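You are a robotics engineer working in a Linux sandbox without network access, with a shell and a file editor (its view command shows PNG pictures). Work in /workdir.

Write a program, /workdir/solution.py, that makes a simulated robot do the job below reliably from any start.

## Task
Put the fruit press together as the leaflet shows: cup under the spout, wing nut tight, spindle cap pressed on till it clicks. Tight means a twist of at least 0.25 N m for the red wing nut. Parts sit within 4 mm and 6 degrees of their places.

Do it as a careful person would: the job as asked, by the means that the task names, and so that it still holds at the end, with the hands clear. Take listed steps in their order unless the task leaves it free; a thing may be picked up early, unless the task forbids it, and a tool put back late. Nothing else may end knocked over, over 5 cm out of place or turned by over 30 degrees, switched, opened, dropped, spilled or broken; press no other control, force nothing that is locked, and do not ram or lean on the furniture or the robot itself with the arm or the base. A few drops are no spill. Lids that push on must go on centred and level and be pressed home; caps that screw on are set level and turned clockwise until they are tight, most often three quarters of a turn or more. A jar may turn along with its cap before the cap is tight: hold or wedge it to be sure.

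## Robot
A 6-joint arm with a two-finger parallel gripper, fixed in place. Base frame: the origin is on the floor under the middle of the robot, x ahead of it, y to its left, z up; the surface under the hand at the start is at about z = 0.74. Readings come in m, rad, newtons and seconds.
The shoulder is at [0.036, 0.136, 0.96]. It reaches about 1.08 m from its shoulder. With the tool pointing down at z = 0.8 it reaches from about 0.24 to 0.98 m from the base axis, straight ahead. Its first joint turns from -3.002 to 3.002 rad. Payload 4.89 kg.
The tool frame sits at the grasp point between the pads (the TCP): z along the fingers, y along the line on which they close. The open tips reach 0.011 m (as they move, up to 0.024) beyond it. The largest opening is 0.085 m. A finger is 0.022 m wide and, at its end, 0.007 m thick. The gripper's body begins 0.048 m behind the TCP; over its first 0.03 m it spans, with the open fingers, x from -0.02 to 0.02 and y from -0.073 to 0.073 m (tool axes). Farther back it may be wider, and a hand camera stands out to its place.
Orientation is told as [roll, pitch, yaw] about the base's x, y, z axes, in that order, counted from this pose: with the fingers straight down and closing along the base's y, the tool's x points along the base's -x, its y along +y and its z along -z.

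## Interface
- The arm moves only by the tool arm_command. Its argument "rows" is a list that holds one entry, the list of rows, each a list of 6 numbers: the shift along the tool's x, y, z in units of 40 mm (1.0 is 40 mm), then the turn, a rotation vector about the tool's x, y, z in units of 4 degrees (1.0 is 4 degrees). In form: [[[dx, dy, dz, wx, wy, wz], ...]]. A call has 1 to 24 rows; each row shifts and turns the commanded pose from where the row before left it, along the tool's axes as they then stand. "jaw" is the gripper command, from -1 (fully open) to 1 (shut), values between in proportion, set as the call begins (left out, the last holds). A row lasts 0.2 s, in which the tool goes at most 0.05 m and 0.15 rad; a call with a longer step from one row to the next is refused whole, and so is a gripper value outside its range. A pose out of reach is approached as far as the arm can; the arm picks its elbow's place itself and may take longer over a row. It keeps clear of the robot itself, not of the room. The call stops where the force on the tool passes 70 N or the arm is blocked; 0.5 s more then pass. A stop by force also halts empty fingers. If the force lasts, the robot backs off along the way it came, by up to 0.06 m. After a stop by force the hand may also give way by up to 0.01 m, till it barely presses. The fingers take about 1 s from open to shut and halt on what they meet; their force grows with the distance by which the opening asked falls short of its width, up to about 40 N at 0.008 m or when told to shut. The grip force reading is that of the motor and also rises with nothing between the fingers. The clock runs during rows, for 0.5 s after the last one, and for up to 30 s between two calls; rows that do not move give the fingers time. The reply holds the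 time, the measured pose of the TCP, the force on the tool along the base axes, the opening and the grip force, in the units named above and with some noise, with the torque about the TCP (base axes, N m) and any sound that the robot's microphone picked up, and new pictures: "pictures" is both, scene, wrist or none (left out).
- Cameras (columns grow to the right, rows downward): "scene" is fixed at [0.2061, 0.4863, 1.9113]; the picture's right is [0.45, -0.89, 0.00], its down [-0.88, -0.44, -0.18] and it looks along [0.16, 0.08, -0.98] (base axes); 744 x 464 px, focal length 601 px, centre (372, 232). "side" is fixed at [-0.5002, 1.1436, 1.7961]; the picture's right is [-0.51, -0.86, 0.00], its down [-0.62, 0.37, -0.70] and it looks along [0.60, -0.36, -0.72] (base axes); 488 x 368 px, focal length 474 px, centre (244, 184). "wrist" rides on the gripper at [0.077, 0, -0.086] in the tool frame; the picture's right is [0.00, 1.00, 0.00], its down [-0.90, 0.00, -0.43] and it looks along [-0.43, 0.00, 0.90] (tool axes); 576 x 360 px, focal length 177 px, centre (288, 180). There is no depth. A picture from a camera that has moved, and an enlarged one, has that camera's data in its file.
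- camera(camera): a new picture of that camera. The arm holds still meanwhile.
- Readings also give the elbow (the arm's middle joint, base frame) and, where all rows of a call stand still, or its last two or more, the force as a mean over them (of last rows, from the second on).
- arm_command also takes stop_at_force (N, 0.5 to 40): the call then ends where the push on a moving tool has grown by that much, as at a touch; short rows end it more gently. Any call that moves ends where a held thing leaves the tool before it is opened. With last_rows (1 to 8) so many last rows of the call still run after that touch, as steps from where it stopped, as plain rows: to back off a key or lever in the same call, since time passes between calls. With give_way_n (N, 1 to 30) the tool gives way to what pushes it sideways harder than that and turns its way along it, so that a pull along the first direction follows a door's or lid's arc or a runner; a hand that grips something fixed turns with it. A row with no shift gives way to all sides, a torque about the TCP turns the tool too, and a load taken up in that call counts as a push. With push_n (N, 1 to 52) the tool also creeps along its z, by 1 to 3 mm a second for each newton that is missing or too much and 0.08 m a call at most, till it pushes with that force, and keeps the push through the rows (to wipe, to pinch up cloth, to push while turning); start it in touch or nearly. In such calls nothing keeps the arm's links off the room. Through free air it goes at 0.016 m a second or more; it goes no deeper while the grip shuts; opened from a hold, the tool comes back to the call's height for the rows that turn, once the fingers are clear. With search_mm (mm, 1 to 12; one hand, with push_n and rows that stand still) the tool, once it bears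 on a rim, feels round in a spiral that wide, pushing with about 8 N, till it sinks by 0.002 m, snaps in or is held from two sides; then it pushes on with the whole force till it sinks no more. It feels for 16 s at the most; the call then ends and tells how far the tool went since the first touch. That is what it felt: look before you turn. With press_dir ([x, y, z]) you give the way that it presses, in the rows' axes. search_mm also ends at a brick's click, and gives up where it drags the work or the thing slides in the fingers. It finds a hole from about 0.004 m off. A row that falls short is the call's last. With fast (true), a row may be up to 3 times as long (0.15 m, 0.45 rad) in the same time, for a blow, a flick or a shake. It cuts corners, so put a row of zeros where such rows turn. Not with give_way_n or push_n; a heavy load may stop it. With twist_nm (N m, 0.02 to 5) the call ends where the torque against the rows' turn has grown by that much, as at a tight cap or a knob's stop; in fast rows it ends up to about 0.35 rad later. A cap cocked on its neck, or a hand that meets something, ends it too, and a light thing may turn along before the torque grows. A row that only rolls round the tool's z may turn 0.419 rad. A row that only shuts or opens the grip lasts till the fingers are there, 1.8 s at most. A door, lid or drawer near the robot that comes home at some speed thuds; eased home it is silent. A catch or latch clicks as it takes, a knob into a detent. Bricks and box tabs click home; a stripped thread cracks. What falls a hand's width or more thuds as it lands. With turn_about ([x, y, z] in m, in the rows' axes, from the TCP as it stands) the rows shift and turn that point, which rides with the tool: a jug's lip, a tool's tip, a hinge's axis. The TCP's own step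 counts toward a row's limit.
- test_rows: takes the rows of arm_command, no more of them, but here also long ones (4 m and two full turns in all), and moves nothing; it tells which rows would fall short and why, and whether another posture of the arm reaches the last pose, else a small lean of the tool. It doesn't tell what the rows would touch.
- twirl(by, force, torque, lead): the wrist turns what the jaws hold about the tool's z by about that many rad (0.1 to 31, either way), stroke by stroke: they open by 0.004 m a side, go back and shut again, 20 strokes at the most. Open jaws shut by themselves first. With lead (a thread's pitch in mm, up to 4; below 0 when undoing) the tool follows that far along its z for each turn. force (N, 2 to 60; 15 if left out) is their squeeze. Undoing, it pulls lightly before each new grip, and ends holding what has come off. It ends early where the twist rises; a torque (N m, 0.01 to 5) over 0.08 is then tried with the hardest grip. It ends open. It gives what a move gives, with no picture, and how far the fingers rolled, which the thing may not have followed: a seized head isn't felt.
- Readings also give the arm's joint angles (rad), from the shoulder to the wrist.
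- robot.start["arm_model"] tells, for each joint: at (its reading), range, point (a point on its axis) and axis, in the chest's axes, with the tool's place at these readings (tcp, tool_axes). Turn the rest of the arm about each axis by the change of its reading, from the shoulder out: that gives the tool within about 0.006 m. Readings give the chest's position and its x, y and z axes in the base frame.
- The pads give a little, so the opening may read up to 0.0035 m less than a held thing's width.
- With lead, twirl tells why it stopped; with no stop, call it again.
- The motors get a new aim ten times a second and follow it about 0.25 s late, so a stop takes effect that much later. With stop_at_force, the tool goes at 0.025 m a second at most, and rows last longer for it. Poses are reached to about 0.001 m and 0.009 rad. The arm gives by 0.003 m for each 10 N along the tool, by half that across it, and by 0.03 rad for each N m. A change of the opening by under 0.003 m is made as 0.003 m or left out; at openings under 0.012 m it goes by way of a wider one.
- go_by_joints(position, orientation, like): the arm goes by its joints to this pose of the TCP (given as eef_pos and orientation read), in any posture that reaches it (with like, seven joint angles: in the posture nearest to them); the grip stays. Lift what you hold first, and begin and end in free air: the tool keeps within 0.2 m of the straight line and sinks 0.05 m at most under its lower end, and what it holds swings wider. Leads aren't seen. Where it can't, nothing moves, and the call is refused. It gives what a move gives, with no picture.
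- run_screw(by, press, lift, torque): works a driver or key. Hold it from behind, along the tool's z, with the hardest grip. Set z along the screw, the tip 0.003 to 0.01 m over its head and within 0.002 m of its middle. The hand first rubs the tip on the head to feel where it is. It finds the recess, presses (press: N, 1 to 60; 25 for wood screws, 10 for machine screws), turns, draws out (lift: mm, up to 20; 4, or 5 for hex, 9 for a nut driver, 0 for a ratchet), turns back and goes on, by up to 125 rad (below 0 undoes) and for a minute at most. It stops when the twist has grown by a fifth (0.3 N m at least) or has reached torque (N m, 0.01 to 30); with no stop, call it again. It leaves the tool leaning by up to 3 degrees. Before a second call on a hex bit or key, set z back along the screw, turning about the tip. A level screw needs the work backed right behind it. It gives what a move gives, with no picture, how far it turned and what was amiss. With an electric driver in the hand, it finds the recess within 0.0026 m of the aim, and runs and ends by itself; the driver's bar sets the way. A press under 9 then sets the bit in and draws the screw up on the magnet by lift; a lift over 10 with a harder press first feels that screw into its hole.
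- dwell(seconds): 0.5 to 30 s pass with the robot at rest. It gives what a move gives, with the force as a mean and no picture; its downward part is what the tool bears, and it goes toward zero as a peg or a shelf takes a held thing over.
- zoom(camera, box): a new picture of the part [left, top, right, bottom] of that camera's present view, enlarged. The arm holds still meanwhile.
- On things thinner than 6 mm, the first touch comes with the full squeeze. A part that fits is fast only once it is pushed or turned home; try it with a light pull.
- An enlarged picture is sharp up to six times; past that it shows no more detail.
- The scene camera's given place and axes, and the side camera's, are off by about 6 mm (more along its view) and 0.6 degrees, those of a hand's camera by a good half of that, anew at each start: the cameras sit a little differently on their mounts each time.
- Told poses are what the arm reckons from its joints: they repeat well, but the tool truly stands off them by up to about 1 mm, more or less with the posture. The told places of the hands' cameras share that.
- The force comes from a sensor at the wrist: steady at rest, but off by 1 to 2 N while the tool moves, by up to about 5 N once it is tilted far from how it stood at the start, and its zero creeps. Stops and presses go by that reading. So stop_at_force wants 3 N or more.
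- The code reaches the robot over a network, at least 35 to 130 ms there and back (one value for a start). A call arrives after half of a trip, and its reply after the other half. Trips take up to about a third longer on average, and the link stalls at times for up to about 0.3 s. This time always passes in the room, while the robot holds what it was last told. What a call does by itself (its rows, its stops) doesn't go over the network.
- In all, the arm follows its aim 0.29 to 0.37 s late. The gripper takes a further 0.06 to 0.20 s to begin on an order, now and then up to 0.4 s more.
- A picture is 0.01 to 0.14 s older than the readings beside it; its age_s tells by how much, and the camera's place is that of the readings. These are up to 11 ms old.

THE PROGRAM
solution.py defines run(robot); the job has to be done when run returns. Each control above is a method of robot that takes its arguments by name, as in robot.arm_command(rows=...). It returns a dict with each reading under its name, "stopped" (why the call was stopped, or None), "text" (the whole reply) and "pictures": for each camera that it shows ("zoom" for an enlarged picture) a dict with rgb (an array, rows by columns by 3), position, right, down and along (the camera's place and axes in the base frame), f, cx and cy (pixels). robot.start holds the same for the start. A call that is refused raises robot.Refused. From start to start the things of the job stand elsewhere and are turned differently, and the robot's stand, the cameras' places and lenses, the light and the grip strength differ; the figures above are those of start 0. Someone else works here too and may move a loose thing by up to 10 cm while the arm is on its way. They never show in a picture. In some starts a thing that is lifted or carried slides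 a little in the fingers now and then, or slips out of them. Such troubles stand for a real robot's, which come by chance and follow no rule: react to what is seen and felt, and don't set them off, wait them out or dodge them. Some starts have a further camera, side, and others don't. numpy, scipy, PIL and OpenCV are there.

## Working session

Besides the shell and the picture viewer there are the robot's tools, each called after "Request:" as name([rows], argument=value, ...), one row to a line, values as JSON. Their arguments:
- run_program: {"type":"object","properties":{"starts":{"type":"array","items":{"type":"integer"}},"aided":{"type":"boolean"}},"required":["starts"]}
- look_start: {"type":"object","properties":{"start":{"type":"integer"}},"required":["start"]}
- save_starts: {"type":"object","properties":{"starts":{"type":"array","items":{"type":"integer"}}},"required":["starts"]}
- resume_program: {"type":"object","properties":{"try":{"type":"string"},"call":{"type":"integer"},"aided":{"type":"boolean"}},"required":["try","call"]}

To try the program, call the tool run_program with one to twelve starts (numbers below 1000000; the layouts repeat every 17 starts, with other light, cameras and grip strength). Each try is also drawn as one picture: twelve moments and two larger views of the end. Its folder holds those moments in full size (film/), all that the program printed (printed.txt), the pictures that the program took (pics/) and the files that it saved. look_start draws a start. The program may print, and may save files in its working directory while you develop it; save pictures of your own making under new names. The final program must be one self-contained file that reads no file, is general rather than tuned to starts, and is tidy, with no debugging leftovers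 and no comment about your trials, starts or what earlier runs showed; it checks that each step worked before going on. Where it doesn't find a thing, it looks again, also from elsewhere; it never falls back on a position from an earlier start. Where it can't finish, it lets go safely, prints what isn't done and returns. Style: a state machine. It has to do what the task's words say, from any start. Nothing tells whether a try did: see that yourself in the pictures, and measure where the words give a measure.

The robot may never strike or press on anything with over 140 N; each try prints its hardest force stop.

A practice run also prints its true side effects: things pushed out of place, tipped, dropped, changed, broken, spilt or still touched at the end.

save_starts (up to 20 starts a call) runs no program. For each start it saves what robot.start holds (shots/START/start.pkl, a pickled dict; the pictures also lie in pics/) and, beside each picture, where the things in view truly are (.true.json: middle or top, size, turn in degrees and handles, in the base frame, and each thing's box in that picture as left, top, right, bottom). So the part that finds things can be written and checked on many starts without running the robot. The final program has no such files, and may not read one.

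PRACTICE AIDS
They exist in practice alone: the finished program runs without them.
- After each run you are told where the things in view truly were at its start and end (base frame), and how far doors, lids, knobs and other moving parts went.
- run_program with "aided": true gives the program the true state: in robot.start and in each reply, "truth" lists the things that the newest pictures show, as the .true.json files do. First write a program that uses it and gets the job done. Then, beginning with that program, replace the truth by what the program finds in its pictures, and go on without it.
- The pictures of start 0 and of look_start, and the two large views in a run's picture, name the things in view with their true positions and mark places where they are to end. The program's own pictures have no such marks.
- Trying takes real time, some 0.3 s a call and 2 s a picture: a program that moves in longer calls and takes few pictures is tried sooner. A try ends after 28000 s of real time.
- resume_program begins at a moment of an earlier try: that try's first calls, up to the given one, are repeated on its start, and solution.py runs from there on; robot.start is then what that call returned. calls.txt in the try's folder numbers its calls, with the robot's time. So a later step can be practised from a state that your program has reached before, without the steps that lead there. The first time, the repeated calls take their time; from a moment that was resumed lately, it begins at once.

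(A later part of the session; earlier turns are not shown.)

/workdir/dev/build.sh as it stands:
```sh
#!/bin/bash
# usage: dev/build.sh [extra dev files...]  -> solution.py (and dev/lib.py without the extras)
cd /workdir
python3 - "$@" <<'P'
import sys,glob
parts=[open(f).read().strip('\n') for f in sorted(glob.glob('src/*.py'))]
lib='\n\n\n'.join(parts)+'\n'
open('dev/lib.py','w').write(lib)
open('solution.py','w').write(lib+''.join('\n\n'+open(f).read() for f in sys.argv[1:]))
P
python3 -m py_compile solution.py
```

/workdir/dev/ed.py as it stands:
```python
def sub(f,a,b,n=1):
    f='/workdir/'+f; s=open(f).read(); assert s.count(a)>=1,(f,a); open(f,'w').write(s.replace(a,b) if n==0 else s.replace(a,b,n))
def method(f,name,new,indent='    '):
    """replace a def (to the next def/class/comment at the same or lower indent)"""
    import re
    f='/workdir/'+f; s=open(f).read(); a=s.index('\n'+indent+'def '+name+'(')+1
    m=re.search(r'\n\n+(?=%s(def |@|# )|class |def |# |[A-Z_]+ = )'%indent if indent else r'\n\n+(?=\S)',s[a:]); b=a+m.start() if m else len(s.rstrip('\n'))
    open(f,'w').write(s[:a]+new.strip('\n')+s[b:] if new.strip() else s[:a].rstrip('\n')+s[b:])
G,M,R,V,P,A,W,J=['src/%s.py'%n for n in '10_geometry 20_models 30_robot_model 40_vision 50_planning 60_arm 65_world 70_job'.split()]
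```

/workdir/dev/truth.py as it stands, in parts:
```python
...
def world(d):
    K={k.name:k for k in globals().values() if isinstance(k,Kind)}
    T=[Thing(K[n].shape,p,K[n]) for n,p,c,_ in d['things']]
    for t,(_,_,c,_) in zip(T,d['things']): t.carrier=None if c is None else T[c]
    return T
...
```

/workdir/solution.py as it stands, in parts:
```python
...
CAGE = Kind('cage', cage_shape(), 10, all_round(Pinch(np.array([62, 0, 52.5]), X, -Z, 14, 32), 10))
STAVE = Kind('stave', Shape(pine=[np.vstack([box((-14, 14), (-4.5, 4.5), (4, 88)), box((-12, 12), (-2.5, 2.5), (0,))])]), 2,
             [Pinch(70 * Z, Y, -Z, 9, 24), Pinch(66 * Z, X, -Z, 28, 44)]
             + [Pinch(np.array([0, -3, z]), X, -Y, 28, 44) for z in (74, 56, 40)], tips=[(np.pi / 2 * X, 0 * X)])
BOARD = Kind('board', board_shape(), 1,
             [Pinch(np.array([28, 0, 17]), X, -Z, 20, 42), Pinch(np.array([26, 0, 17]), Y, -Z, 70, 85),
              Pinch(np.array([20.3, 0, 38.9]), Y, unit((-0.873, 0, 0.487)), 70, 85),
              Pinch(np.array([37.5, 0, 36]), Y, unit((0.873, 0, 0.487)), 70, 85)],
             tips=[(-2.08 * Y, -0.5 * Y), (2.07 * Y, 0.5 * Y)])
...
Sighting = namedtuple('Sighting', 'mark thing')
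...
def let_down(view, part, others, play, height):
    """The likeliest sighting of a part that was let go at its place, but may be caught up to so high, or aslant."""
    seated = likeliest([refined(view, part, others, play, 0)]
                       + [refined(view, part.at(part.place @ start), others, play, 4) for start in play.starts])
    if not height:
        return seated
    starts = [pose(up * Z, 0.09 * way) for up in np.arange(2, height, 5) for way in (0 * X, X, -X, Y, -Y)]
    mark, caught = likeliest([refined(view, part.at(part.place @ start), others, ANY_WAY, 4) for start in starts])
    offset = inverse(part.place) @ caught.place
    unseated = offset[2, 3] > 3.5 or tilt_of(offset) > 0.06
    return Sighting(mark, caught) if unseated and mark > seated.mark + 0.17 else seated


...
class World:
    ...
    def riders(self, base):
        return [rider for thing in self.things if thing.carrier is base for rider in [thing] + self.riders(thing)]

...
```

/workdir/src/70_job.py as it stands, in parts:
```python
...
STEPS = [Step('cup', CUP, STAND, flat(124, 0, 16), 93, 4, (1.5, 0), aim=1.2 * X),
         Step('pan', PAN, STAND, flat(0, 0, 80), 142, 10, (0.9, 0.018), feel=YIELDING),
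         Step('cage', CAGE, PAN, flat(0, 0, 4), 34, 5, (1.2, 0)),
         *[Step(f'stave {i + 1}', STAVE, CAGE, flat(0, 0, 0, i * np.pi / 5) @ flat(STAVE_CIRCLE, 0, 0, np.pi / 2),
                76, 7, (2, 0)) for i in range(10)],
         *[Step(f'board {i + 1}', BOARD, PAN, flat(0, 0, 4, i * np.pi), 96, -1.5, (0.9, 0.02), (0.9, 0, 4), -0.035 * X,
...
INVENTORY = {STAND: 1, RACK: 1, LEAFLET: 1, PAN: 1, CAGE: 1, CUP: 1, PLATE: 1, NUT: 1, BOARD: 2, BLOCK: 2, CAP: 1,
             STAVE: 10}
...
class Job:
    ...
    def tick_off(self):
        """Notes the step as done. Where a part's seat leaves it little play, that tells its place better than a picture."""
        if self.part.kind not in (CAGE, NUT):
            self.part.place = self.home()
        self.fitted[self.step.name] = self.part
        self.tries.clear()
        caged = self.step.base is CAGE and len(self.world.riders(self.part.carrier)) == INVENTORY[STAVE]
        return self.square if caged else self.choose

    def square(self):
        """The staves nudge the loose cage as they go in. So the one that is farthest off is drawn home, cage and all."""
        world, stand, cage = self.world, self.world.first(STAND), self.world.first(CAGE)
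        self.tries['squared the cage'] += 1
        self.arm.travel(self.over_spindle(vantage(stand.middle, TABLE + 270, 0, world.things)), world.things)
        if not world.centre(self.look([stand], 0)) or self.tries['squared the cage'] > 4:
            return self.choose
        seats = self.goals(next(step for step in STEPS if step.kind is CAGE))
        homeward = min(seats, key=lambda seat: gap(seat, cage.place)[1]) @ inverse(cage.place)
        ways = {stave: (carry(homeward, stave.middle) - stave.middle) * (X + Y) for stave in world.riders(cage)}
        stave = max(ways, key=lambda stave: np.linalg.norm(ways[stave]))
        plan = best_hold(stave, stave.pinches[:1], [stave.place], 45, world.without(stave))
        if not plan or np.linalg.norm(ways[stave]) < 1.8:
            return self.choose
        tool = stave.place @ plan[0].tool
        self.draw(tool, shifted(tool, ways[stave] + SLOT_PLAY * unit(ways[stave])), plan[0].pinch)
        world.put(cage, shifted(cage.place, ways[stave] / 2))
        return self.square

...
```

```bash
cd /workdir && grep -v '^   #' runs/048_start156/log.txt | sed 's/Tstand([^)]*) //' | cut -c1-230
```

```text
board 1 CHECK #349-351 cpu1.9 board:0.66,0.66,0.66,0.37 dboard[-1.9 -4.5 18.0 | -6.3 18.1 0.3] Tcage(0.4 -0.9 0.0 0 t0) Tpan(-0.1 -2.0 0.0 -0 t0) Tboard(5.0 -0.2 23.0 -1 t19)
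   draw [ 2.38 -1.39  2.41] cage -0.8 -0.2 -0.7 cup 1.1/-0/0 pan 1.9/0/0 cage 1.3/-1/0 board 6.0/1/19 block 475.2/-20/0 staves(10) 2.4/1/0
board 1 LEVEL #351-360 cpu0.1 dboard[7.4 6.4 -15.9 | 6.3 -18.1 -0.3] Tcage(1.4 -0.9 0.0 -1 t0) Tpan(-0.1 -2.0 0.0 -0 t0) Tboard(0.4 -3.3 0.0 -1 t0)
board 1 CHECK #360-362 cpu1.9 board:0.75,0.74,0.73,0.73 dboard[0.7 -2.1 0.1 | 0.3 0.2 0.8] Tcage(1.4 -0.9 0.0 -1 t0) Tpan(-0.1 -2.0 0.0 -0 t0) Tboard(0.0 -1.1 0.1 -1 t0)
!cycle board 1 25 (0, 0, 0) cup 1.1/-0/0 pan 1.9/0/0 cage 0.3/-0/0 board 2.5/1/0 block 475.2/-20/0 staves(10) 2.1/1/0
!at 24.7
board 1 RECOVER #371-371 cpu0.0
board 1 RELEASE #371-373 cpu0.0
board 1 CHECK #373-375 cpu1.9 board:0.78,0.78,0.77,0.77 dboard[0.4 -1.2 0.1 | 0.2 0.3 1.3] Tcage(1.4 -0.9 0.0 -1 t0) Tpan(-0.1 -2.0 0.0 -0 t0) Tboard(0.2 -0.1 0.2 -0 t0)
!cycle board 1 45 (0, 0.04, 0) cup 1.1/-0/0 pan 1.9/0/0 cage 0.3/-0/0 board 1.2/1/0 block 475.2/-20/0 staves(10) 2.1/1/0
!at 44.5
board 1 RECOVER #385-385 cpu0.0
board 1 RELEASE #385-386 cpu0.0
board 1 CHECK #386-388 cpu1.9 board:0.71,0.71,0.71,0.34 dboard[-1.3 -0.7 16.9 | 0.2 18.0 2.1] Tcage(1.4 -0.9 0.0 0 t0) Tpan(-0.1 -2.0 0.0 -0 t0) Tboard(4.9 -1.3 16.9 -0 t18)
   draw [ 2.53 -0.25  2.41] cage -0.8 -0.2 -0.7 cup 1.1/-0/0 pan 1.9/0/0 cage 0.3/-1/0 board 1.9/2/18 block 475.2/-20/0 staves(10) 1.8/1/0
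board 1 LEVEL #388-397 cpu0.1 dboard[6.5 0.5 -15.6 | -0.2 -18.0 -2.1] Tcage(1.4 -0.9 0.0 0 t0) Tpan(-0.1 -2.0 0.0 -0 t0) Tboard(0.4 -2.3 0.0 -1 t0)
board 1 CHECK #397-399 cpu2.0 board:0.76,0.76,0.76,0.76 dboard[0.7 -1.5 0.1 | 0.1 0.3 1.0] Tcage(1.4 -0.9 0.0 0 t0) Tpan(-0.1 -2.0 0.0 -0 t0) Tboard(-0.1 -0.8 0.2 -0 t0)
!cycle board 1 70 (0, 0, 0) cup 1.1/-0/0 pan 1.9/0/0 cage 0.3/-1/0 board 1.7/1/0 block 475.2/-20/0 staves(10) 1.9/1/0
!at 69.6
board 1 RECOVER #408-408 cpu0.0
board 1 RELEASE #408-409 cpu0.0
board 1 CHECK #409-411 cpu2.1 board:0.78,0.77,0.40,0.40 dboard[2.4 -1.7 0.2 | 0.2 0.4 3.4] Tcage(2.4 -0.9 0.0 0 t0) Tpan(-0.1 -2.0 0.0 -0 t0) Tboard(0.2 -0.3 0.2 0 t0)
!cycle board 1 94 (0, 0, 0) cup 1.1/-0/0 pan 1.9/0/0 cage 0.7/-1/0 board 1.4/3/0 block 475.2/-20/0 staves(10) 1.9/1/0
!at 93.4
board 1 RECOVER #421-421 cpu0.0
board 1 RELEASE #421-422 cpu0.0
board 1 CHECK #422-424 cpu1.8 board:0.74,0.74,0.73,0.63 dboard[1.1 -0.5 0.1 | 0.1 0.3 0.6] Tcage(2.4 -1.9 0.0 0 t0) Tpan(-0.1 -2.0 0.0 -0 t0) Tboard(0.4 -0.2 0.2 0 t0)
!cycle board 1 75 (0, 0.06, 0) cup 1.1/-0/0 pan 1.9/0/0 cage 1.3/-1/0 board 0.3/-0/0 block 475.2/-20/0 staves(10) 1.9/1/0
!at 75.2
board 1 RECOVER #434-434 cpu0.0
board 1 RELEASE #434-435 cpu0.0
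board 1 CHECK #435-437 cpu2.0 board:0.72,0.72,0.72,0.42 dboard[-0.9 -1.2 16.5 | -0.0 17.9 0.7] Tcage(2.4 -1.9 0.0 0 t0) Tpan(0.9 -2.0 0.0 -0 t0) Tboard(4.6 -0.9 16.5 0 t18)
   draw [ 2.41 -1.17  2.41] cage -0.8 -0.2 -0.7 cup 1.1/-0/0 pan 1.1/0/0 cage 1.3/-1/0 board 2.0/-0/18 block 475.2/-20/0 staves(10) 1.9/1/0
board 1 LEVEL #437-446 cpu0.1 dboard[6.0 1.1 -15.4 | 0.0 -17.9 -0.7] Tcage(2.4 -1.9 0.0 0 t0) Tpan(-0.1 -2.0 0.0 -0 t0) Tboard(0.4 -1.3 0.0 -1 t0)
board 1 CHECK #446-448 cpu1.8 board:0.76,0.76,0.75,0.67 dboard[1.2 -0.4 0.1 | 0.0 0.2 1.3] Tcage(2.4 -1.9 0.0 0 t0) Tpan(-0.1 -2.0 0.0 -0 t0) Tboard(-0.7 -0.8 0.1 -0 t0)
!cycle board 1 60 (0, -0.04, 0) cup 1.1/-0/0 pan 1.9/0/0 cage 1.3/-1/0 board 1.2/1/0 block 475.2/-20/0 staves(10) 1.9/1/0
!at 59.3
board 1 RECOVER #458-458 cpu0.0
board 1 RELEASE #458-459 cpu0.0
board 1 CHECK #459-461 cpu1.6 board:0.76,0.76,0.75,0.74 dboard[-0.1 -0.1 0.2 | 0.1 0.3 0.6] Tcage(2.4 -1.9 0.0 0 t0) Tpan(-0.1 -2.0 0.0 -0 t0) Tboard(0.7 -0.8 0.2 0 t0)
^board CHOOSE #461-461 cpu0.1 pitch -0 tip [26  0 17] roll -0.6/0.8
^board APPROACH #461-464 cpu0.6 board:0.67 rack:0.86,0.86,0.31,0.10 plate:0.45,0.43,0.06 block:0.56 dboard[0.4 -0.8 0.0 | -0.0 0.0 0.1] dblock[0.2 -0.7 -0.0 | -0.0 -0.0 -0.1] Tcage(2.4 -1.9 0.0 0 t0) Tpan(-0.1 -2.0 0.0 -0 t0)
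^board AIM #464-467 cpu0.1 board:0.00 Tcage(2.4 -1.9 0.0 0 t0) Tpan(-0.1 -2.0 0.0 -0 t0)
^board APPROACH #467-470 cpu1.1 board:0.66,0.39,0.10,0.08 rack:0.86,0.86,0.31,0.11 plate:0.51,0.50,0.07 block:0.55 dboard[29.2 91.4 0.0 | 0.0 -0.0 0.3] dblock[-0.2 -0.0 -0.0 | -0.0 -0.0 -0.3] Tcage(2.4 -1.9 0.0 0 t0) Tpan(-0.1 -2.
^board CHOOSE #470-470 cpu0.0 pitch -0 tip [26  0 17] roll -0.5/-0.6
^board APPROACH #470-473 cpu0.4 board:0.63 rack:0.85 plate:0.11 block:0.22,0.10,0.06,0.06 drack[0.6 0.4 0.0 | 0.0 -0.0 0.0] dboard[-0.3 -0.0 0.0 | 0.0 -0.0 -0.0] Tcage(2.4 -1.9 0.0 0 t0) Tpan(-0.1 -2.0 0.0 -0 t0)
^board AIM #473-476 cpu0.1 board:0.74 dboard[-0.2 0.3 0.0 | -0.0 -0.0 -0.1] Tcage(2.4 -1.9 0.0 0 t0) Tpan(-0.1 -2.0 0.0 -0 t0)
^board GRASP #476-480 cpu0.0
   centre 0.77 [0.2 -0.8 -0.0 | 0.0 -0.0 0.0]
^board CARRY #480-483 cpu0.3 cage:0.37 dstand[0.2 -0.8 -0.0 | 0.0 -0.0 0.0] dcage[-1.8 -0.1 -0.0 | 0.1 -0.1 -0.3] Tcage(1.0 -0.7 0.0 0 t0) Tpan(-0.1 -1.2 0.0 -0 t0)
^board ALIGN #483-485 cpu0.9 slide[0.0 -0.0 -0.7 | 0.1 0.4 0.2] Tcage(1.0 -0.7 0.0 0 t0) Tpan(-0.1 -1.2 0.0 -0 t0)
   short 0.6 [0.0 0.0 0.0 | 0.0 0.0 0.0]
^board INSERT #485-486 cpu0.0
^board RELEASE #486-488 cpu0.0
^board CHECK #488-489 cpu0.7 board:0.61,0.61,0.44,0.13 dboard[-0.0 0.0 0.0 | -0.0 -0.0 -0.0] Tcage(1.0 -0.7 0.0 0 t0) Tpan(-0.1 -1.2 0.0 -0 t0)
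board 2 CHOOSE #489-489 cpu0.1 pitch -0 tip [20.5  0.  34.3] roll 0.8/0.9
board 2 APPROACH #489-491 cpu0.0
board 2 AIM #491-492 cpu0.1 board:0.70 dboard[-0.0 0.1 0.1 | -0.2 0.2 -0.0] Tcage(1.0 -0.7 0.0 0 t0) Tpan(-0.1 -1.2 0.0 -0 t0)
board 2 GRASP #492-496 cpu0.0
board 2 ALIGN #496-500 cpu1.5 slide[0.2 -0.1 1.9 | -0.0 0.2 -0.0] Tcage(0.0 0.3 0.0 0 t0) Tpan(-0.1 -1.2 0.0 -0 t0)
   short 51.6 [0.0 0.0 0.0 | 0.0 0.0 0.0]
board 2 SHOVE #500-507 cpu0.0 Tcage(-1.0 0.3 0.0 0 t0) Tpan(-0.1 -1.2 0.0 -0 t0)
   short -3.8 [0.0 0.0 0.0 | 0.0 0.0 0.0]
board 2 INSERT #507-510 cpu0.0 Tcage(-1.0 0.3 0.0 0 t0) Tpan(-0.1 -1.2 0.0 -0 t0) Tboard(0.8 0.7 0.2 180 t0)
board 2 RELEASE #510-512 cpu0.1
board 2 CHECK #512-514 cpu1.9 board:0.76,0.76,0.76,0.75 dboard[0.1 -0.1 -0.0 | -0.1 -0.0 0.1] Tcage(-1.0 0.3 0.0 0 t0) Tpan(-0.1 -1.2 0.0 -0 t0) Tboard(0.5 -0.2 0.0 180 t0)
!cycle board 2 30 (0, 0.03, 0) cup 1.1/-0/0 pan 1.9/0/0 cage 1.3/-1/0 board 1.1/-0/0 block 475.2/-20/0 staves(10) 2.4/1/0
!at 29.7
board 2 RECOVER #524-524 cpu0.0
board 2 RELEASE #524-525 cpu0.0
board 2 CHECK #525-527 cpu1.8 board:0.77,0.77,0.77,0.73 dboard[2.0 0.2 -0.1 | -0.2 -0.2 0.1] Tcage(-2.0 0.3 0.0 0 t0) Tpan(-0.1 -1.2 0.0 -0 t0) Tboard(1.4 -0.1 -0.1 180 t0)
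!cycle board 2 55 (0, 0, 0) cup 1.1/-0/0 pan 1.9/0/0 cage 2.3/-1/0 board 2.1/-0/0 block 475.2/-20/0 staves(10) 2.5/1/0
!at 55.0
board 2 RECOVER #536-536 cpu0.0
board 2 RELEASE #536-537 cpu0.0
board 2 CHECK #537-539 cpu1.9 board:0.80,0.80,0.80,0.78 dboard[1.0 -0.5 -0.1 | -0.1 -0.2 -0.2] Tcage(-2.0 -0.7 0.0 0 t0) Tpan(-0.1 -1.2 0.0 -0 t0) Tboard(0.4 -0.7 -0.1 179 t0)
!cycle board 2 75 (0.03, 0, 0) cup 1.1/-0/0 pan 1.9/0/0 cage 2.6/-1/0 board 2.1/-0/0 block 475.2/-20/0 staves(10) 2.5/1/0
!at 75.3
board 2 RECOVER #549-549 cpu0.0
board 2 RELEASE #549-550 cpu0.0
board 2 CHECK #550-552 cpu1.9 board:0.78,0.76,0.75,0.75 dboard[2.1 1.0 -0.0 | -0.1 -0.1 2.2] Tcage(-2.0 -0.7 0.0 0 t0) Tpan(0.9 -1.2 0.0 -0 t0) Tboard(2.6 0.6 -0.0 -178 t0)
!cycle board 2 96 (0, 0, 0) cup 1.1/-0/0 pan 1.1/0/0 cage 2.6/-1/0 board 1.1/-0/0 block 475.2/-20/0 staves(10) 2.5/1/0
!at 95.1
board 2 RECOVER #562-562 cpu0.0
board 2 RELEASE #562-563 cpu0.0
board 2 CHECK #563-565 cpu1.7 board:0.71,0.71,0.70,0.68 dboard[-0.8 -0.5 6.2 | -1.8 5.7 0.1] Tcage(-2.0 0.3 0.0 0 t0) Tpan(0.9 -1.2 0.0 -0 t0) Tboard(-0.4 -0.5 6.3 180 t0)
   draw [-2.57 -0.2   2.42] cage 0.7 -0.3 -1.0 cup 1.1/-0/0 pan 1.1/0/0 cage 2.3/-1/0 board 1.1/-0/0 block 475.2/-20/0 staves(10) 2.5/1/0
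board 2 LEVEL #565-574 cpu0.0 dboard[1.4 0.7 -6.1 | 1.8 -5.7 -0.1] Tcage(-2.0 -0.7 0.0 0 t0) Tpan(0.9 -1.2 0.0 -0 t0) Tboard(0.4 -0.1 0.0 180 t0)
board 2 CHECK #574-576 cpu1.7 board:0.79,0.78,0.77,0.77 dboard[0.3 0.4 -0.1 | -0.1 -0.2 0.8] Tcage(-2.0 -0.7 0.0 0 t0) Tpan(0.9 -1.2 0.0 -0 t0) Tboard(0.8 0.3 -0.1 -180 t0)
!cycle board 2 85 (0, 0.08, 0) cup 1.1/-0/0 pan 1.1/0/0 cage 2.6/-1/0 board 1.1/-0/0 block 475.2/-20/0 staves(10) 2.5/1/0
board 2 RECOVER #583-583 cpu0.0
board 2 RELEASE #583-584 cpu0.0
board 2 CHECK #584-586 cpu1.8 board:0.73,0.67,0.52,0.52 dboard[-0.0 -0.5 6.5 | -2.1 5.8 -3.6] Tcage(-2.0 0.3 0.0 0 t0) Tpan(0.9 -1.2 0.0 -0 t0) Tboard(0.4 -0.6 6.5 176 t0)
   draw [-2.42  1.02  2.43] cage 0.7 -0.3 -1.0 cup 1.1/-0/0 pan 1.1/0/0 cage 2.3/-1/0 board 1.1/-0/0 block 475.2/-20/0 staves(10) 3.4/1/0
board 2 LEVEL #586-595 cpu0.0 dboard[0.6 0.8 -6.4 | 2.1 -5.8 3.6] Tcage(-2.0 0.3 0.0 0 t0) Tpan(0.9 -1.2 0.0 -0 t0) Tboard(0.4 -0.1 0.0 180 t0)
board 2 CHECK #595-597 cpu1.6 board:0.78,0.78,0.78,0.75 dboard[1.9 -0.4 -0.1 | -0.2 -0.2 0.7] Tcage(-2.0 0.3 0.0 0 t0) Tpan(0.9 -1.2 0.0 -0 t0) Tboard(2.3 -0.7 -0.1 -180 t0)
```

```bash
cd /workdir/dev && cat > _e.py <<'E'
from ed import *
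sub(V,"""    return Sighting(mark, caught) if unseated and mark > seated.mark + 0.17 else seated
""","""    doubt = 0.1 if part.kind is BOARD else 0.17
    return Sighting(mark, caught) if unseated and mark - doubt > seated.mark else seated
""")
sub(J,"""        caged = self.step.base is CAGE and len(self.world.riders(self.part.carrier)) == INVENTORY[STAVE]
        return self.square if caged else self.choose
""","""        last = all(step.name in self.fitted for step in STEPS if step.kind is self.part.kind)
        return self.square if last and self.part.kind in (STAVE, BOARD) else self.choose
""")
sub(J,"The staves nudge the loose cage as they go in. So the one that is farthest off is drawn home, cage and all.","Staves and boards nudge the loose cage as they go in. The stave farthest off is drawn home, cage and all.")
E
python3 _e.py && cd .. && dev/build.sh && awk 'length>124' solution.py; cp solution.py /tmp/cand_049.py; dev/build.sh dev/hooks.py; sed -n '/def square/,/def retrieve/p' src/70_job.py
```

```text
    def square(self):
        """Staves and boards nudge the loose cage as they go in. The stave farthest off is drawn home, cage and all."""
        world, stand, cage = self.world, self.world.first(STAND), self.world.first(CAGE)
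        self.tries['squared the cage'] += 1
        self.arm.travel(self.over_spindle(vantage(stand.middle, TABLE + 270, 0, world.things)), world.things)
        if not world.centre(self.look([stand], 0)) or self.tries['squared the cage'] > 4:
            return self.choose
        seats = self.goals(next(step for step in STEPS if step.kind is CAGE))
        homeward = min(seats, key=lambda seat: gap(seat, cage.place)[1]) @ inverse(cage.place)
        ways = {stave: (carry(homeward, stave.middle) - stave.middle) * (X + Y) for stave in world.riders(cage)}
        stave = max(ways, key=lambda stave: np.linalg.norm(ways[stave]))
        plan = best_hold(stave, stave.pinches[:1], [stave.place], 45, world.without(stave))
        if not plan or np.linalg.norm(ways[stave]) < 1.8:
            return self.choose
        tool = stave.place @ plan[0].tool
        self.draw(tool, shifted(tool, ways[stave] + SLOT_PLAY * unit(ways[stave])), plan[0].pinch)
        world.put(cage, shifted(cage.place, ways[stave] / 2))
        return self.square

    def level(self):
        """A board that has dropped into the basket may lie propped. Swung a little about its tooth, it falls flat."""
        part, home, hold = self.part, self.home(), self.hold
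        self.count('levelled the board', 5)
        offset = inverse(home) @ part.place
        _, side, up = carry(offset, hold.pinch.tip) - hold.pinch.tip
        lean = np.clip(turn_of(offset)[1], -0.05, 0.05) * Y
        start = home @ turned(pose((3, side, up)), lean, hold.pinch.tip + up * Z) @ hold.tool
        end = home @ turned(pose((3, 0, up + 2)), -lean, hold.pinch.tip + up * Z) @ hold.tool
        self.draw(start, end, hold.pinch)
        part.place = home
        return self.check

    def retrieve(self):
```

Request:
run_program(starts=[158,159,160,161,162,164,165,166], aided=true)

```text
start 158: the program ran to its end; ended at 1308 s after 664 calls; force stops 0; side effects: none; picture: runs/049_start158/film.png
truly, at the start (base frame, m): press stand middle [0.44, 0.716, 0.845], turned 146.0 degrees; blue juice cup middle [0.623, 0.34, 0.766], turned -85.0 degrees; white juice pan middle [0.341, 0.971, 0.751], turned -126.0 degrees; hoop cage middle [0.17, 0.84, 0.773], turned 74.0 degrees; stave middle [0.68, 0.595, 0.792], turned -45.0 degrees; stave middle [0.711, 0.563, 0.792], turned -45.0 degrees; stave middle [0.743, 0.531, 0.792], turned -45.0 degrees; stave middle [0.775, 0.499, 0.792], turned -45.0 degrees; stave middle [0.807, 0.467, 0.792], turned -45.0 degrees; stave middle [0.713, 0.629, 0.792], turned -45.0 degrees; stave middle [0.745, 0.597, 0.792], turned -45.0 degrees; stave middle [0.777, 0.565, 0.792], turned -45.0 degrees; stave middle [0.809, 0.533, 0.792], turned -45.0 degrees; stave middle [0.841, 0.501, 0.792], turned -45.0 degrees; half-round pressing board middle [0.858, 0.355, 0.761], turned 27.0 degrees; pressing block middle [0.877, 0.607, 0.759], turned -121.0 degrees
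truly, at the end (base frame, m): press stand middle [0.44, 0.716, 0.845], turned 146.0 degrees; blue juice cup middle [0.485, 0.784, 0.782], turned -59.0 degrees; white juice pan middle [0.427, 0.696, 0.831], turned 146.0 degrees; hoop cage middle [0.416, 0.68, 0.857], turned 38.0 degrees; stave middle [0.452, 0.732, 0.868], turned -34.0 degrees; stave middle [0.414, 0.742, 0.868], turned 2.0 degrees; stave middle [0.475, 0.701, 0.868], turned 110.0 degrees; stave middle [0.379, 0.73, 0.868], turned 38.0 degrees; stave middle [0.476, 0.663, 0.868], turned 74.0 degrees; stave middle [0.357, 0.698, 0.868], turned 74.0 degrees; stave middle [0.454, 0.631, 0.868], turned 37.0 degrees; stave middle [0.358, 0.66, 0.868], turned 110.0 degrees; stave middle [0.418, 0.619, 0.868], turned 1.0 degrees; stave middle [0.381, 0.629, 0.868], turned -34.0 degrees; half-round pressing board middle [0.401, 0.656, 0.845], turned 146.0 degrees; pressing block middle [0.433, 0.669, 0.879], turned -34.0 degrees
The press is put together.
!cup 0.9/-0/0 pan 0.5/0/0 cage 1.3/0/0 board 2.0/0/0 block 1.0/-0/0 staves(10) 1.5/1/0
fitted 20 rss 529

start 159: the program ran to its end; ended at 1253 s after 623 calls; force stops 0; side effects: none; picture: runs/049_start159/film.png
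truly, at the start (base frame, m): press stand middle [0.476, 0.637, 0.845], turned 37.0 degrees; blue juice cup middle [0.396, 0.392, 0.766], turned -179.0 degrees; white juice pan middle [0.149, 0.958, 0.751], turned -165.0 degrees; hoop cage middle [0.053, 0.753, 0.773], turned -138.0 degrees; stave middle [0.561, 0.465, 0.792], turned -41.0 degrees; stave middle [0.595, 0.436, 0.792], turned -41.0 degrees; stave middle [0.629, 0.406, 0.792], turned -41.0 degrees; stave middle [0.662, 0.376, 0.792], turned -41.0 degrees; stave middle [0.696, 0.347, 0.792], turned -41.0 degrees; stave middle [0.593, 0.501, 0.792], turned -41.0 degrees; stave middle [0.626, 0.472, 0.792], turned -41.0 degrees; stave middle [0.66, 0.442, 0.792], turned -41.0 degrees; stave middle [0.694, 0.412, 0.792], turned -41.0 degrees; stave middle [0.728, 0.383, 0.792], turned -41.0 degrees; half-round pressing board middle [0.72, 0.487, 0.761], turned 128.0 degrees; pressing block middle [0.808, 0.34, 0.759], turned -56.0 degrees
truly, at the end (base frame, m): press stand middle [0.43, 0.607, 0.845], turned 36.0 degrees; blue juice cup middle [0.48, 0.541, 0.782], turned -82.0 degrees; white juice pan middle [0.416, 0.627, 0.831], turned 37.0 degrees; hoop cage middle [0.404, 0.641, 0.857], turned -144.0 degrees; stave middle [0.441, 0.692, 0.868], turned -36.0 degrees; stave middle [0.404, 0.703, 0.868], turned 0.0 degrees; stave middle [0.464, 0.66, 0.868], turned 109.0 degrees; stave middle [0.367, 0.691, 0.868], turned 36.0 degrees; stave middle [0.463, 0.623, 0.868], turned 72.0 degrees; stave middle [0.345, 0.66, 0.868], turned 72.0 degrees; stave middle [0.441, 0.592, 0.868], turned 36.0 degrees; stave middle [0.346, 0.622, 0.868], turned 109.0 degrees; stave middle [0.405, 0.579, 0.868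], turned 0.0 degrees; stave middle [0.368, 0.591, 0.868], turned -36.0 degrees; half-round pressing board middle [0.388, 0.665, 0.845], turned 35.0 degrees; pressing block middle [0.39, 0.628, 0.879], turned 36.0 degrees
The press is put together.
!cup 1.8/0/0 pan 0.9/1/0 cage 1.3/0/0 board 1.7/-1/0 block 1.5/0/0 staves(10) 1.9/1/0
fitted 20 rss 354

start 160: the program ran to its end; ended at 977 s after 492 calls; force stops 0; side effects: none; picture: runs/049_start160/film.png
truly, at the start (base frame, m): press stand middle [0.412, 0.598, 0.845], turned 47.0 degrees; blue juice cup middle [0.468, 0.38, 0.766], turned 11.0 degrees; white juice pan middle [0.267, 0.949, 0.751], turned -154.0 degrees; hoop cage middle [0.137, 0.731, 0.773], turned -40.0 degrees; stave middle [0.68, 0.474, 0.792], turned -45.0 degrees; stave middle [0.712, 0.442, 0.792], turned -45.0 degrees; stave middle [0.744, 0.411, 0.792], turned -45.0 degrees; stave middle [0.776, 0.379, 0.792], turned -45.0 degrees; stave middle [0.808, 0.347, 0.792], turned -45.0 degrees; stave middle [0.714, 0.508, 0.792], turned -45.0 degrees; stave middle [0.746, 0.476, 0.792], turned -45.0 degrees; stave middle [0.778, 0.445, 0.792], turned -45.0 degrees; stave middle [0.81, 0.413, 0.792], turned -45.0 degrees; stave middle [0.842, 0.381, 0.792], turned -45.0 degrees; half-round pressing board middle [0.854, 0.493, 0.761], turned 109.0 degrees; pressing block middle [0.691, 0.127, 0.759], turned 36.0 degrees
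truly, at the end (base frame, m): press stand middle [0.412, 0.598, 0.845], turned 47.0 degrees; blue juice cup middle [0.472, 0.543, 0.782], turned -62.0 degrees; white juice pan middle [0.395, 0.615, 0.831], turned 47.0 degrees; hoop cage middle [0.382, 0.628, 0.857], turned -62.0 degrees; stave middle [0.408, 0.684, 0.868], turned -25.0 degrees; stave middle [0.436, 0.658, 0.868], turned 119.0 degrees; stave middle [0.371, 0.689, 0.868], turned 11.0 degrees; stave middle [0.443, 0.62, 0.868], turned 83.0 degrees; stave middle [0.337, 0.671, 0.868], turned 47.0 degrees; stave middle [0.427, 0.586, 0.868], turned 47.0 degrees; stave middle [0.32, 0.636, 0.868], turned 83.0 degrees; stave middle [0.393, 0.567, 0.868], turned 11.0 degrees; stave middle [0.328, 0.598, 0.868], turned 119.0 degrees; stave middle [0.355, 0.572, 0.868], turned -25.0 degrees; half-round pressing board middle [0.361, 0.647, 0.845], turned 47.0 degrees; pressing block middle [0.395, 0.643, 0.879], turned -133.0 degrees
Giving up: searched the table too often.
Not fitted: block 2, plate, wing nut, cap.
!cup 0.9/0/0 pan 1.0/0/0 cage 1.5/-1/0 board 1.3/0/0 block 1.7/0/0 staves(10) 2.3/0/0
fitted 16 rss 351

start 161: the program ran to its end; ended at 1295 s after 645 calls; force stops 0; side effects: none; picture: runs/049_start161/film.png
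truly, at the start (base frame, m): press stand middle [0.432, 0.704, 0.845], turned -49.0 degrees; blue juice cup middle [0.436, 0.455, 0.766], turned -169.0 degrees; white juice pan middle [0.104, 0.958, 0.751], turned -22.0 degrees; hoop cage middle [0.178, 0.713, 0.773], turned -44.0 degrees; stave middle [0.565, 0.653, 0.792], turned -65.0 degrees; stave middle [0.584, 0.612, 0.792], turned -65.0 degrees; stave middle [0.602, 0.571, 0.792], turned -65.0 degrees; stave middle [0.621, 0.53, 0.792], turned -65.0 degrees; stave middle [0.64, 0.489, 0.792], turned -65.0 degrees; stave middle [0.609, 0.673, 0.792], turned -65.0 degrees; stave middle [0.627, 0.632, 0.792], turned -65.0 degrees; stave middle [0.646, 0.591, 0.792], turned -65.0 degrees; stave middle [0.665, 0.55, 0.792], turned -65.0 degrees; stave middle [0.683, 0.509, 0.792], turned -65.0 degrees; half-round pressing board middle [0.519, 0.506, 0.761], turned -49.0 degrees; pressing block middle [0.779, 0.286, 0.759], turned -171.0 degrees
truly, at the end (base frame, m): press stand middle [0.402, 0.676, 0.845], turned -51.0 degrees; blue juice cup middle [0.338, 0.623, 0.782], turned -159.0 degrees; white juice pan middle [0.421, 0.691, 0.831], turned -50.0 degrees; hoop cage middle [0.436, 0.703, 0.857], turned -50.0 degrees; stave middle [0.373, 0.7, 0.868], turned -86.0 degrees; stave middle [0.497, 0.707, 0.868], turned -86.0 degrees; stave middle [0.412, 0.761, 0.868], turned -158.0 degrees; stave middle [0.483, 0.742, 0.868], turned -50.0 degrees; stave middle [0.451, 0.763, 0.868], turned 165.0 degrees; stave middle [0.42, 0.643, 0.868], turned 165.0 degrees; stave middle [0.388, 0.664, 0.868], turned -51.0 degrees; stave middle [0.458, 0.646, 0.868], turned -158.0 degrees; stave middle [0.488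, 0.67, 0.868], turned -122.0 degrees; stave middle [0.383, 0.736, 0.868], turned -122.0 degrees; half-round pressing board middle [0.414, 0.685, 0.845], turned 130.0 degrees; pressing block middle [0.448, 0.688, 0.879], turned 130.0 degrees
The press is put together.
!cup 1.4/-0/0 pan 0.7/1/0 cage 1.5/1/0 board 1.0/1/0 block 1.4/1/0 staves(10) 1.9/1/0
fitted 20 rss 351

start 162: the program ran to its end; ended at 1258 s after 614 calls; force stops 0; side effects: none; picture: runs/049_start162/film.png
truly, at the start (base frame, m): press stand middle [0.394, 0.651, 0.845], turned -139.0 degrees; blue juice cup middle [0.373, 0.407, 0.766], turned -9.0 degrees; white juice pan middle [0.174, 0.887, 0.751], turned -139.0 degrees; hoop cage middle [0.127, 0.67, 0.773], turned 47.0 degrees; stave middle [0.564, 0.493, 0.792], turned -45.0 degrees; stave middle [0.596, 0.461, 0.792], turned -45.0 degrees; stave middle [0.627, 0.429, 0.792], turned -45.0 degrees; stave middle [0.659, 0.397, 0.792], turned -45.0 degrees; stave middle [0.69, 0.365, 0.792], turned -45.0 degrees; stave middle [0.598, 0.527, 0.792], turned -45.0 degrees; stave middle [0.63, 0.494, 0.792], turned -45.0 degrees; stave middle [0.661, 0.462, 0.792], turned -45.0 degrees; stave middle [0.693, 0.43, 0.792], turned -45.0 degrees; stave middle [0.725, 0.398, 0.792], turned -45.0 degrees; half-round pressing board middle [0.741, 0.514, 0.761], turned -127.0 degrees; pressing block middle [0.714, 0.256, 0.759], turned 4.0 degrees
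truly, at the end (base frame, m): press stand middle [0.394, 0.651, 0.845], turned -139.0 degrees; blue juice cup middle [0.341, 0.712, 0.782], turned 92.0 degrees; white juice pan middle [0.41, 0.634, 0.831], turned -139.0 degrees; hoop cage middle [0.422, 0.62, 0.857], turned 41.0 degrees; stave middle [0.454, 0.674, 0.868], turned -31.0 degrees; stave middle [0.417, 0.682, 0.868], turned 5.0 degrees; stave middle [0.479, 0.645, 0.868], turned 113.0 degrees; stave middle [0.381, 0.667, 0.868], turned 41.0 degrees; stave middle [0.483, 0.607, 0.868], turned 77.0 degrees; stave middle [0.463, 0.574, 0.868], turned 41.0 degrees; stave middle [0.362, 0.634, 0.868], turned 77.0 degrees; stave middle [0.428, 0.559, 0.868], turned 5.0 degrees; stave middle [0.365, 0.596, 0.868], turned 113.0 degrees; stave middle [0.39, 0.567, 0.868], turned -31.0 degrees; half-round pressing board middle [0.441, 0.598, 0.845], turned -139.0 degrees; pressing block middle [0.407, 0.608, 0.879], turned 41.0 degrees
The press is put together.
!cup 1.2/0/0 pan 0.9/0/0 cage 0.8/-0/0 board 1.1/0/0 block 1.9/-0/0 staves(10) 1.9/0/0
fitted 20 rss 356

start 164: the program ran to its end; ended at 1551 s after 744 calls; force stops 0; side effects: none; picture: runs/049_start164/film.png
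truly, at the start (base frame, m): press stand middle [0.388, 0.61, 0.845], turned -63.0 degrees; blue juice cup middle [0.16, 0.571, 0.766], turned 111.0 degrees; white juice pan middle [0.191, 0.953, 0.751], turned 105.0 degrees; hoop cage middle [0.089, 0.719, 0.773], turned 126.0 degrees; stave middle [0.58, 0.557, 0.792], turned -56.0 degrees; stave middle [0.604, 0.519, 0.792], turned -56.0 degrees; stave middle [0.629, 0.482, 0.792], turned -56.0 degrees; stave middle [0.654, 0.444, 0.792], turned -56.0 degrees; stave middle [0.679, 0.407, 0.792], turned -56.0 degrees; stave middle [0.62, 0.584, 0.792], turned -56.0 degrees; stave middle [0.644, 0.546, 0.792], turned -56.0 degrees; stave middle [0.669, 0.509, 0.792], turned -56.0 degrees; stave middle [0.694, 0.471, 0.792], turned -56.0 degrees; stave middle [0.719, 0.434, 0.792], turned -56.0 degrees; half-round pressing board middle [0.506, 0.424, 0.761], turned 129.0 degrees; pressing block middle [0.633, 0.078, 0.759], turned -156.0 degrees
truly, at the end (base frame, m): press stand middle [0.388, 0.61, 0.845], turned -63.0 degrees; blue juice cup middle [0.314, 0.573, 0.782], turned 78.0 degrees; white juice pan middle [0.41, 0.621, 0.831], turned -64.0 degrees; hoop cage middle [0.427, 0.629, 0.857], turned 81.0 degrees; stave middle [0.383, 0.673, 0.868], turned -135.0 degrees; stave middle [0.488, 0.619, 0.868], turned -99.0 degrees; stave middle [0.417, 0.691, 0.868], turned 9.0 degrees; stave middle [0.482, 0.657, 0.868], turned 117.0 degrees; stave middle [0.455, 0.684, 0.868], turned -27.0 degrees; stave middle [0.398, 0.574, 0.868], turned 153.0 degrees; stave middle [0.371, 0.602, 0.868], turned -63.0 degrees; stave middle [0.436, 0.568, 0.868], turned 9.0 degrees; stave middle [0.365, 0.639, 0.868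], turned 81.0 degrees; stave middle [0.47, 0.585, 0.868], turned 45.0 degrees; half-round pressing board middle [0.401, 0.617, 0.845], turned 117.0 degrees; pressing block middle [0.435, 0.611, 0.879], turned -64.0 degrees
The press is put together.
!cup 1.0/-0/0 pan 1.2/-1/0 cage 1.6/-0/0 board 0.8/-0/0 block 0.6/-1/0 staves(10) 1.5/0/0
fitted 20 rss 352

start 165: the program ran to its end; ended at 1262 s after 642 calls; force stops 0; side effects: none; picture: runs/049_start165/film.png
truly, at the start (base frame, m): press stand middle [0.481, 0.623, 0.845], turned 79.0 degrees; blue juice cup middle [0.417, 0.396, 0.766], turned -78.0 degrees; white juice pan middle [0.247, 0.935, 0.751], turned 54.0 degrees; hoop cage middle [0.13, 0.769, 0.773], turned -42.0 degrees; stave middle [0.649, 0.491, 0.792], turned -44.0 degrees; stave middle [0.681, 0.459, 0.792], turned -44.0 degrees; stave middle [0.714, 0.428, 0.792], turned -44.0 degrees; stave middle [0.746, 0.397, 0.792], turned -44.0 degrees; stave middle [0.779, 0.366, 0.792], turned -44.0 degrees; stave middle [0.682, 0.525, 0.792], turned -44.0 degrees; stave middle [0.714, 0.494, 0.792], turned -44.0 degrees; stave middle [0.747, 0.463, 0.792], turned -44.0 degrees; stave middle [0.779, 0.432, 0.792], turned -44.0 degrees; stave middle [0.812, 0.401, 0.792], turned -44.0 degrees; half-round pressing board middle [0.882, 0.489, 0.761], turned 148.0 degrees; pressing block middle [0.681, 0.235, 0.759], turned -71.0 degrees
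truly, at the end (base frame, m): press stand middle [0.481, 0.623, 0.845], turned 79.0 degrees; blue juice cup middle [0.562, 0.608, 0.782], turned -119.0 degrees; white juice pan middle [0.457, 0.627, 0.831], turned 79.0 degrees; hoop cage middle [0.439, 0.63, 0.857], turned -65.0 degrees; stave middle [0.47, 0.685, 0.868], turned -29.0 degrees; stave middle [0.496, 0.657, 0.868], turned 115.0 degrees; stave middle [0.432, 0.692, 0.868], turned 7.0 degrees; stave middle [0.5, 0.619, 0.868], turned 79.0 degrees; stave middle [0.397, 0.676, 0.868], turned 43.0 degrees; stave middle [0.482, 0.585, 0.868], turned 43.0 degrees; stave middle [0.379, 0.643, 0.868], turned 79.0 degrees; stave middle [0.446, 0.569, 0.868], turned 7.0 degrees; stave middle [0.383, 0.605, 0.868], turned 115.0 degrees; stave middle [0.409, 0.576, 0.868], turned -29.0 degrees; half-round pressing board middle [0.41, 0.636, 0.845], turned 80.0 degrees; pressing block middle [0.443, 0.65, 0.879], turned -100.0 degrees
The press is put together.
!cup 0.8/0/0 pan 1.0/0/0 cage 1.3/0/0 board 2.2/1/0 block 0.9/1/0 staves(10) 1.4/0/0
fitted 20 rss 353

start 166: the program ran to its end; ended at 814 s after 414 calls; force stops 0; side effects: none; picture: runs/049_start166/film.png
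truly, at the start (base frame, m): press stand middle [0.451, 0.662, 0.845], turned 136.0 degrees; blue juice cup middle [0.402, 0.381, 0.766], turned 125.0 degrees; white juice pan middle [0.258, 0.93, 0.751], turned 54.0 degrees; hoop cage middle [0.165, 0.649, 0.773], turned -6.0 degrees; stave middle [0.656, 0.469, 0.792], turned -46.0 degrees; stave middle [0.687, 0.436, 0.792], turned -46.0 degrees; stave middle [0.718, 0.404, 0.792], turned -46.0 degrees; stave middle [0.749, 0.371, 0.792], turned -46.0 degrees; stave middle [0.78, 0.339, 0.792], turned -46.0 degrees; stave middle [0.691, 0.502, 0.792], turned -46.0 degrees; stave middle [0.722, 0.47, 0.792], turned -46.0 degrees; stave middle [0.753, 0.437, 0.792], turned -46.0 degrees; stave middle [0.784, 0.404, 0.792], turned -46.0 degrees; stave middle [0.815, 0.372, 0.792], turned -46.0 degrees; half-round pressing board middle [0.686, 0.222, 0.761], turned -143.0 degrees; pressing block middle [0.751, 0.148, 0.759], turned -29.0 degrees
truly, at the end (base frame, m): press stand middle [0.451, 0.662, 0.845], turned 136.0 degrees; blue juice cup middle [0.508, 0.72, 0.782], turned 138.0 degrees; white juice pan middle [0.435, 0.645, 0.831], turned 137.0 degrees; hoop cage middle [0.423, 0.632, 0.857], turned -7.0 degrees; stave middle [0.465, 0.677, 0.868], turned 137.0 degrees; stave middle [0.43, 0.693, 0.868], turned -7.0 degrees; stave middle [0.483, 0.643, 0.868], turned 101.0 degrees; stave middle [0.393, 0.686, 0.868], turned 29.0 degrees; stave middle [0.478, 0.605, 0.868], turned 65.0 degrees; stave middle [0.366, 0.658, 0.868], turned 65.0 degrees; stave middle [0.452, 0.578, 0.868], turned 29.0 degrees; stave middle [0.362, 0.62, 0.868], turned 101.0 degrees; stave middle [0.415, 0.57, 0.868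], turned -7.0 degrees; stave middle [0.38, 0.586, 0.868], turned 137.0 degrees; half-round pressing board middle [0.442, 0.651, 0.845], turned -43.0 degrees; pressing block middle [0.751, 0.148, 0.759], turned -29.0 degrees
Giving up: the board lies where the hand can't take it.
Not fitted: board 2, block 1, block 2, plate, wing nut, cap.
!cup 1.0/-0/0 pan 0.6/1/0 cage 1.2/1/0 board 1.7/1/0 block 578.2/15/0 staves(10) 1.8/1/0
fitted 14 rss 352
```

```bash
cd /workdir && sed -n '/^block 1 CHECK\|^block 2 /,$p' runs/049_start160/log.txt | sed 's/Tstand([^)]*) //' | cut -c1-260 | tail -60
```

```text
block 1 CHECK #422-423 cpu0.5 block:0.75,0.74,0.74,0.74 dblock[0.9 0.5 0.0 | -0.0 0.2 -0.4] Tcage(-0.7 -0.8 -0.1 0 t0) Tblock(-1.2 -1.2 -0.2 -1 t0)
block 2 CHOOSE #423-423 cpu0.1 pitch -0 tip [23  0 18] roll -1.1/-1.4
   #424 t812.7 jaw=0.34 z207.7 F [0.5, -0.2, 0.4] M [0.07, 0.09, -0.03] w28.0/0N 
block 2 APPROACH #423-426 cpu0.5 block:0.83 rack:0.84,0.84,0.59,0.29 plate:0.45,0.45,0.45,0.19 dplate[0.4 1.2 -0.0 | -0.0 -0.0 -0.0] dblock[-0.3 0.7 -0.0 | 0.0 0.0 0.4] Tcage(-0.7 -0.8 -0.1 0 t0)
   #428 t821.2 stop_at_force=6.00 z87.8 F [0.3, -0.1, 0.5] M [0.03, 0.07, -0.01] w28.0/0N 
block 2 AIM #426-429 cpu0.1 block:0.84 dblock[-0.3 0.2 -0.0 | 0.0 0.0 -0.0] Tcage(-0.7 -0.8 -0.1 0 t0)
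   #431 t825.3 stop_at_force=4.00 z42.3 F [0.8, 0.0, 0.6] M [0.03, 0.13, -0.02] w28.0/0N 
   #432 t827.4 jaw=0.70 z42.4 F [0.5, 0.2, 0.7] M [0.02, 0.07, 0.0] w20.0/20N 
block 2 GRASP #429-433 cpu0.0
   #434 t832.2 z282.4 F [0.7, -0.6, 0.2] M [0.1, 0.09, -0.02] w13.2/0N heard: thud stopped in row 11: the held thing left the tool; the commanded pose is now the measured one STOP
block 2 CARRY #433-434 cpu0.0
block 2 RECOVER #434-435 cpu0.0
block 2 RETRIEVE #435-435 cpu0.0
block 2 INSPECT #435-442 cpu8.2 block:0.35,0.33,0.30,0.30 Tcage(-0.7 -0.8 -0.1 0 t0)
block 2 SURVEY #442-451 cpu7.2 block:0.63,0.63,0.62,0.61
stand 381 625 -43; rack 760 427 -45; leaflet 586 760 38; plate 532 289 -0; wing nut 343 451 -64; cap 288 512 0; cup 472 541 -73; pan 381 627 -43; cage 381 627 -8; board 381 627 -43; board 381 627 137; block 395 642 137; block 685 321 -23 Tcage(-0.7 -0.8 -0.1 0
block 2 INSPECT #451-458 cpu8.6 block:0.30,0.30,0.30,0.30 Tcage(-0.7 -0.8 -0.1 0 t0)
block 2 SURVEY #458-467 cpu7.0 block:0.63,0.60,0.59,0.50
stand 381 625 -43; rack 760 427 -45; leaflet 586 760 38; plate 532 289 -0; wing nut 343 451 -64; cap 288 512 0; cup 472 541 -73; pan 381 627 -43; cage 381 627 -8; board 381 627 -43; board 381 627 137; block 395 642 137; block 656 293 157 Tcage(-0.7 -0.8 -0.1 0
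block 2 INSPECT #467-474 cpu8.9 block:0.29,0.28,0.28,0.27 Tcage(-0.7 -0.8 -0.1 0 t0)
block 2 SURVEY #474-483 cpu6.6 block:0.65,0.65,0.64,0.62
stand 381 625 -43; rack 760 427 -45; leaflet 586 760 38; plate 532 289 -0; wing nut 343 451 -64; cap 288 512 0; cup 472 541 -73; pan 381 627 -43; cage 381 627 -8; board 381 627 -43; board 381 627 137; block 395 642 137; block 686 321 -23 Tcage(-0.7 -0.8 -0.1 0
block 2 INSPECT #483-490 cpu8.1 block:0.35,0.32,0.29,0.29 Tcage(-0.7 -0.8 -0.1 0 t0)
block 2 SURVEY #490-490 cpu0.0
stand 381 625 -43; rack 760 427 -45; leaflet 586 760 38; plate 532 289 -0; wing nut 343 451 -64; cap 288 512 0; cup 472 541 -73; pan 381 627 -43; cage 381 627 -8; board 381 627 -43; board 381 627 137; block 395 642 137
Giving up: searched the table too often.
block 2 ABANDON #490-490 cpu0.0
Not fitted: block 2, plate, wing nut, cap.
!cup 0.9/0/0 pan 1.0/0/0 cage 1.5/-1/0 board 1.3/0/0 block 1.7/0/0 staves(10) 2.3/0/0
block 2 FINISH #490-492 cpu0.1 Tcage(-0.7 -0.8 -0.1 0 t0)
```

```bash
cd /workdir && sed -n '/^board 1 CHECK/,$p' runs/049_start166/log.txt | sed 's/Tstand([^)]*) //' | cut -c1-260 | tail -70
```

```text
board 1 CHECK #357-359 cpu1.5 board:0.77,0.77,0.76,0.75 dboard[0.3 -0.2 0.0 | -0.1 -0.0 0.0] Tcage(-0.4 -1.3 -0.0 -0 t0) Tpan(0.7 -1.4 -0.0 -0 t0) Tboard(0.6 -0.4 -0.0 -0 t0)
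^board CHOOSE #359-359 cpu0.0 pitch -30 tip [26  0 17] roll 2.5/0.0
   #360 t654.1 jaw=-0.99 z215.5 F [-0.2, -0.3, -0.1] M [0.04, -0.03, 0.02] w84.7/0N 
^board APPROACH #359-363 cpu0.3 board:0.74 rack:0.40,0.39,0.20,0.15 dboard[-0.5 -0.0 -0.0 | -0.0 -0.0 0.0] Tcage(-0.4 -1.3 -0.0 -0 t0) Tpan(0.7 -1.4 -0.0 -0 t0)
   #365 t665.7 stop_at_force=6.00 z84.9 F [-0.1, -0.8, 0.8] M [0.05, 0.05, 0.05] w84.7/0N 
^board AIM #363-366 cpu0.1 board:0.82 dboard[-0.3 -0.1 0.0 | 0.0 -0.0 -0.1] Tcage(-0.4 -1.3 -0.0 -0 t0) Tpan(0.7 -1.4 -0.0 -0 t0)
   #368 t669.6 stop_at_force=4.00 z35.4 F [-0.2, -1.0, 0.9] M [0.07, 0.05, 0.04] w84.7/0N 
   #369 t671.6 jaw=-0.45 z35.5 F [-0.4, -1.0, 1.5] M [0.06, 0.12, 0.06] w69.9/27N 
^board GRASP #366-370 cpu0.0
   #371 t675.6 z273.6 F [0.1, -0.6, 0.5] M [0.05, 0.08, 0.05] w62.2/0N heard: thud stopped in row 8: the held thing left the tool; the commanded pose is now the measured one STOP
^board CARRY #370-371 cpu0.1
^board RECOVER #371-372 cpu0.0
^board RETRIEVE #372-372 cpu0.0
^board INSPECT #372-385 cpu16.1 board:0.75,0.75,0.75,0.74 dboard[192.8 -1.2 0.0 | -0.0 0.0 5.8] Tcage(-0.4 -1.3 -0.0 -0 t0) Tpan(0.7 -1.4 -0.0 -0 t0)
^board CHOOSE #385-385 cpu0.0 pitch -30 tip [26  0 17] roll 2.5/1.5
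^board INSPECT #385-398 cpu16.4 board:0.77,0.76,0.76,0.76 dboard[-0.2 0.1 0.0 | -0.0 -0.0 0.1] Tcage(-0.4 -1.3 -0.0 -0 t0) Tpan(0.7 -1.4 -0.0 -0 t0)
^board CHOOSE #398-398 cpu0.0 pitch -30 tip [26  0 17] roll 2.5/1.5
^board INSPECT #398-411 cpu16.2 board:0.77,0.76,0.76,0.74 dboard[0.1 0.0 0.0 | 0.0 -0.0 -0.2] Tcage(-0.4 -1.3 -0.0 -0 t0) Tpan(0.7 -1.4 -0.0 -0 t0)
^board CHOOSE #411-411 cpu0.0 pitch -30 tip [26  0 17] roll 2.5/1.5
Giving up: the board lies where the hand can't take it.
^board ABANDON #411-411 cpu0.0
Not fitted: board 2, block 1, block 2, plate, wing nut, cap.
!cup 1.0/-0/0 pan 0.6/1/0 cage 1.2/1/0 board 1.7/1/0 block 578.2/15/0 staves(10) 1.8/1/0
^board FINISH #411-414 cpu0.1 Tcage(-0.4 -1.3 -0.0 -0 t0) Tpan(0.7 -1.4 -0.0 -0 t0)
```

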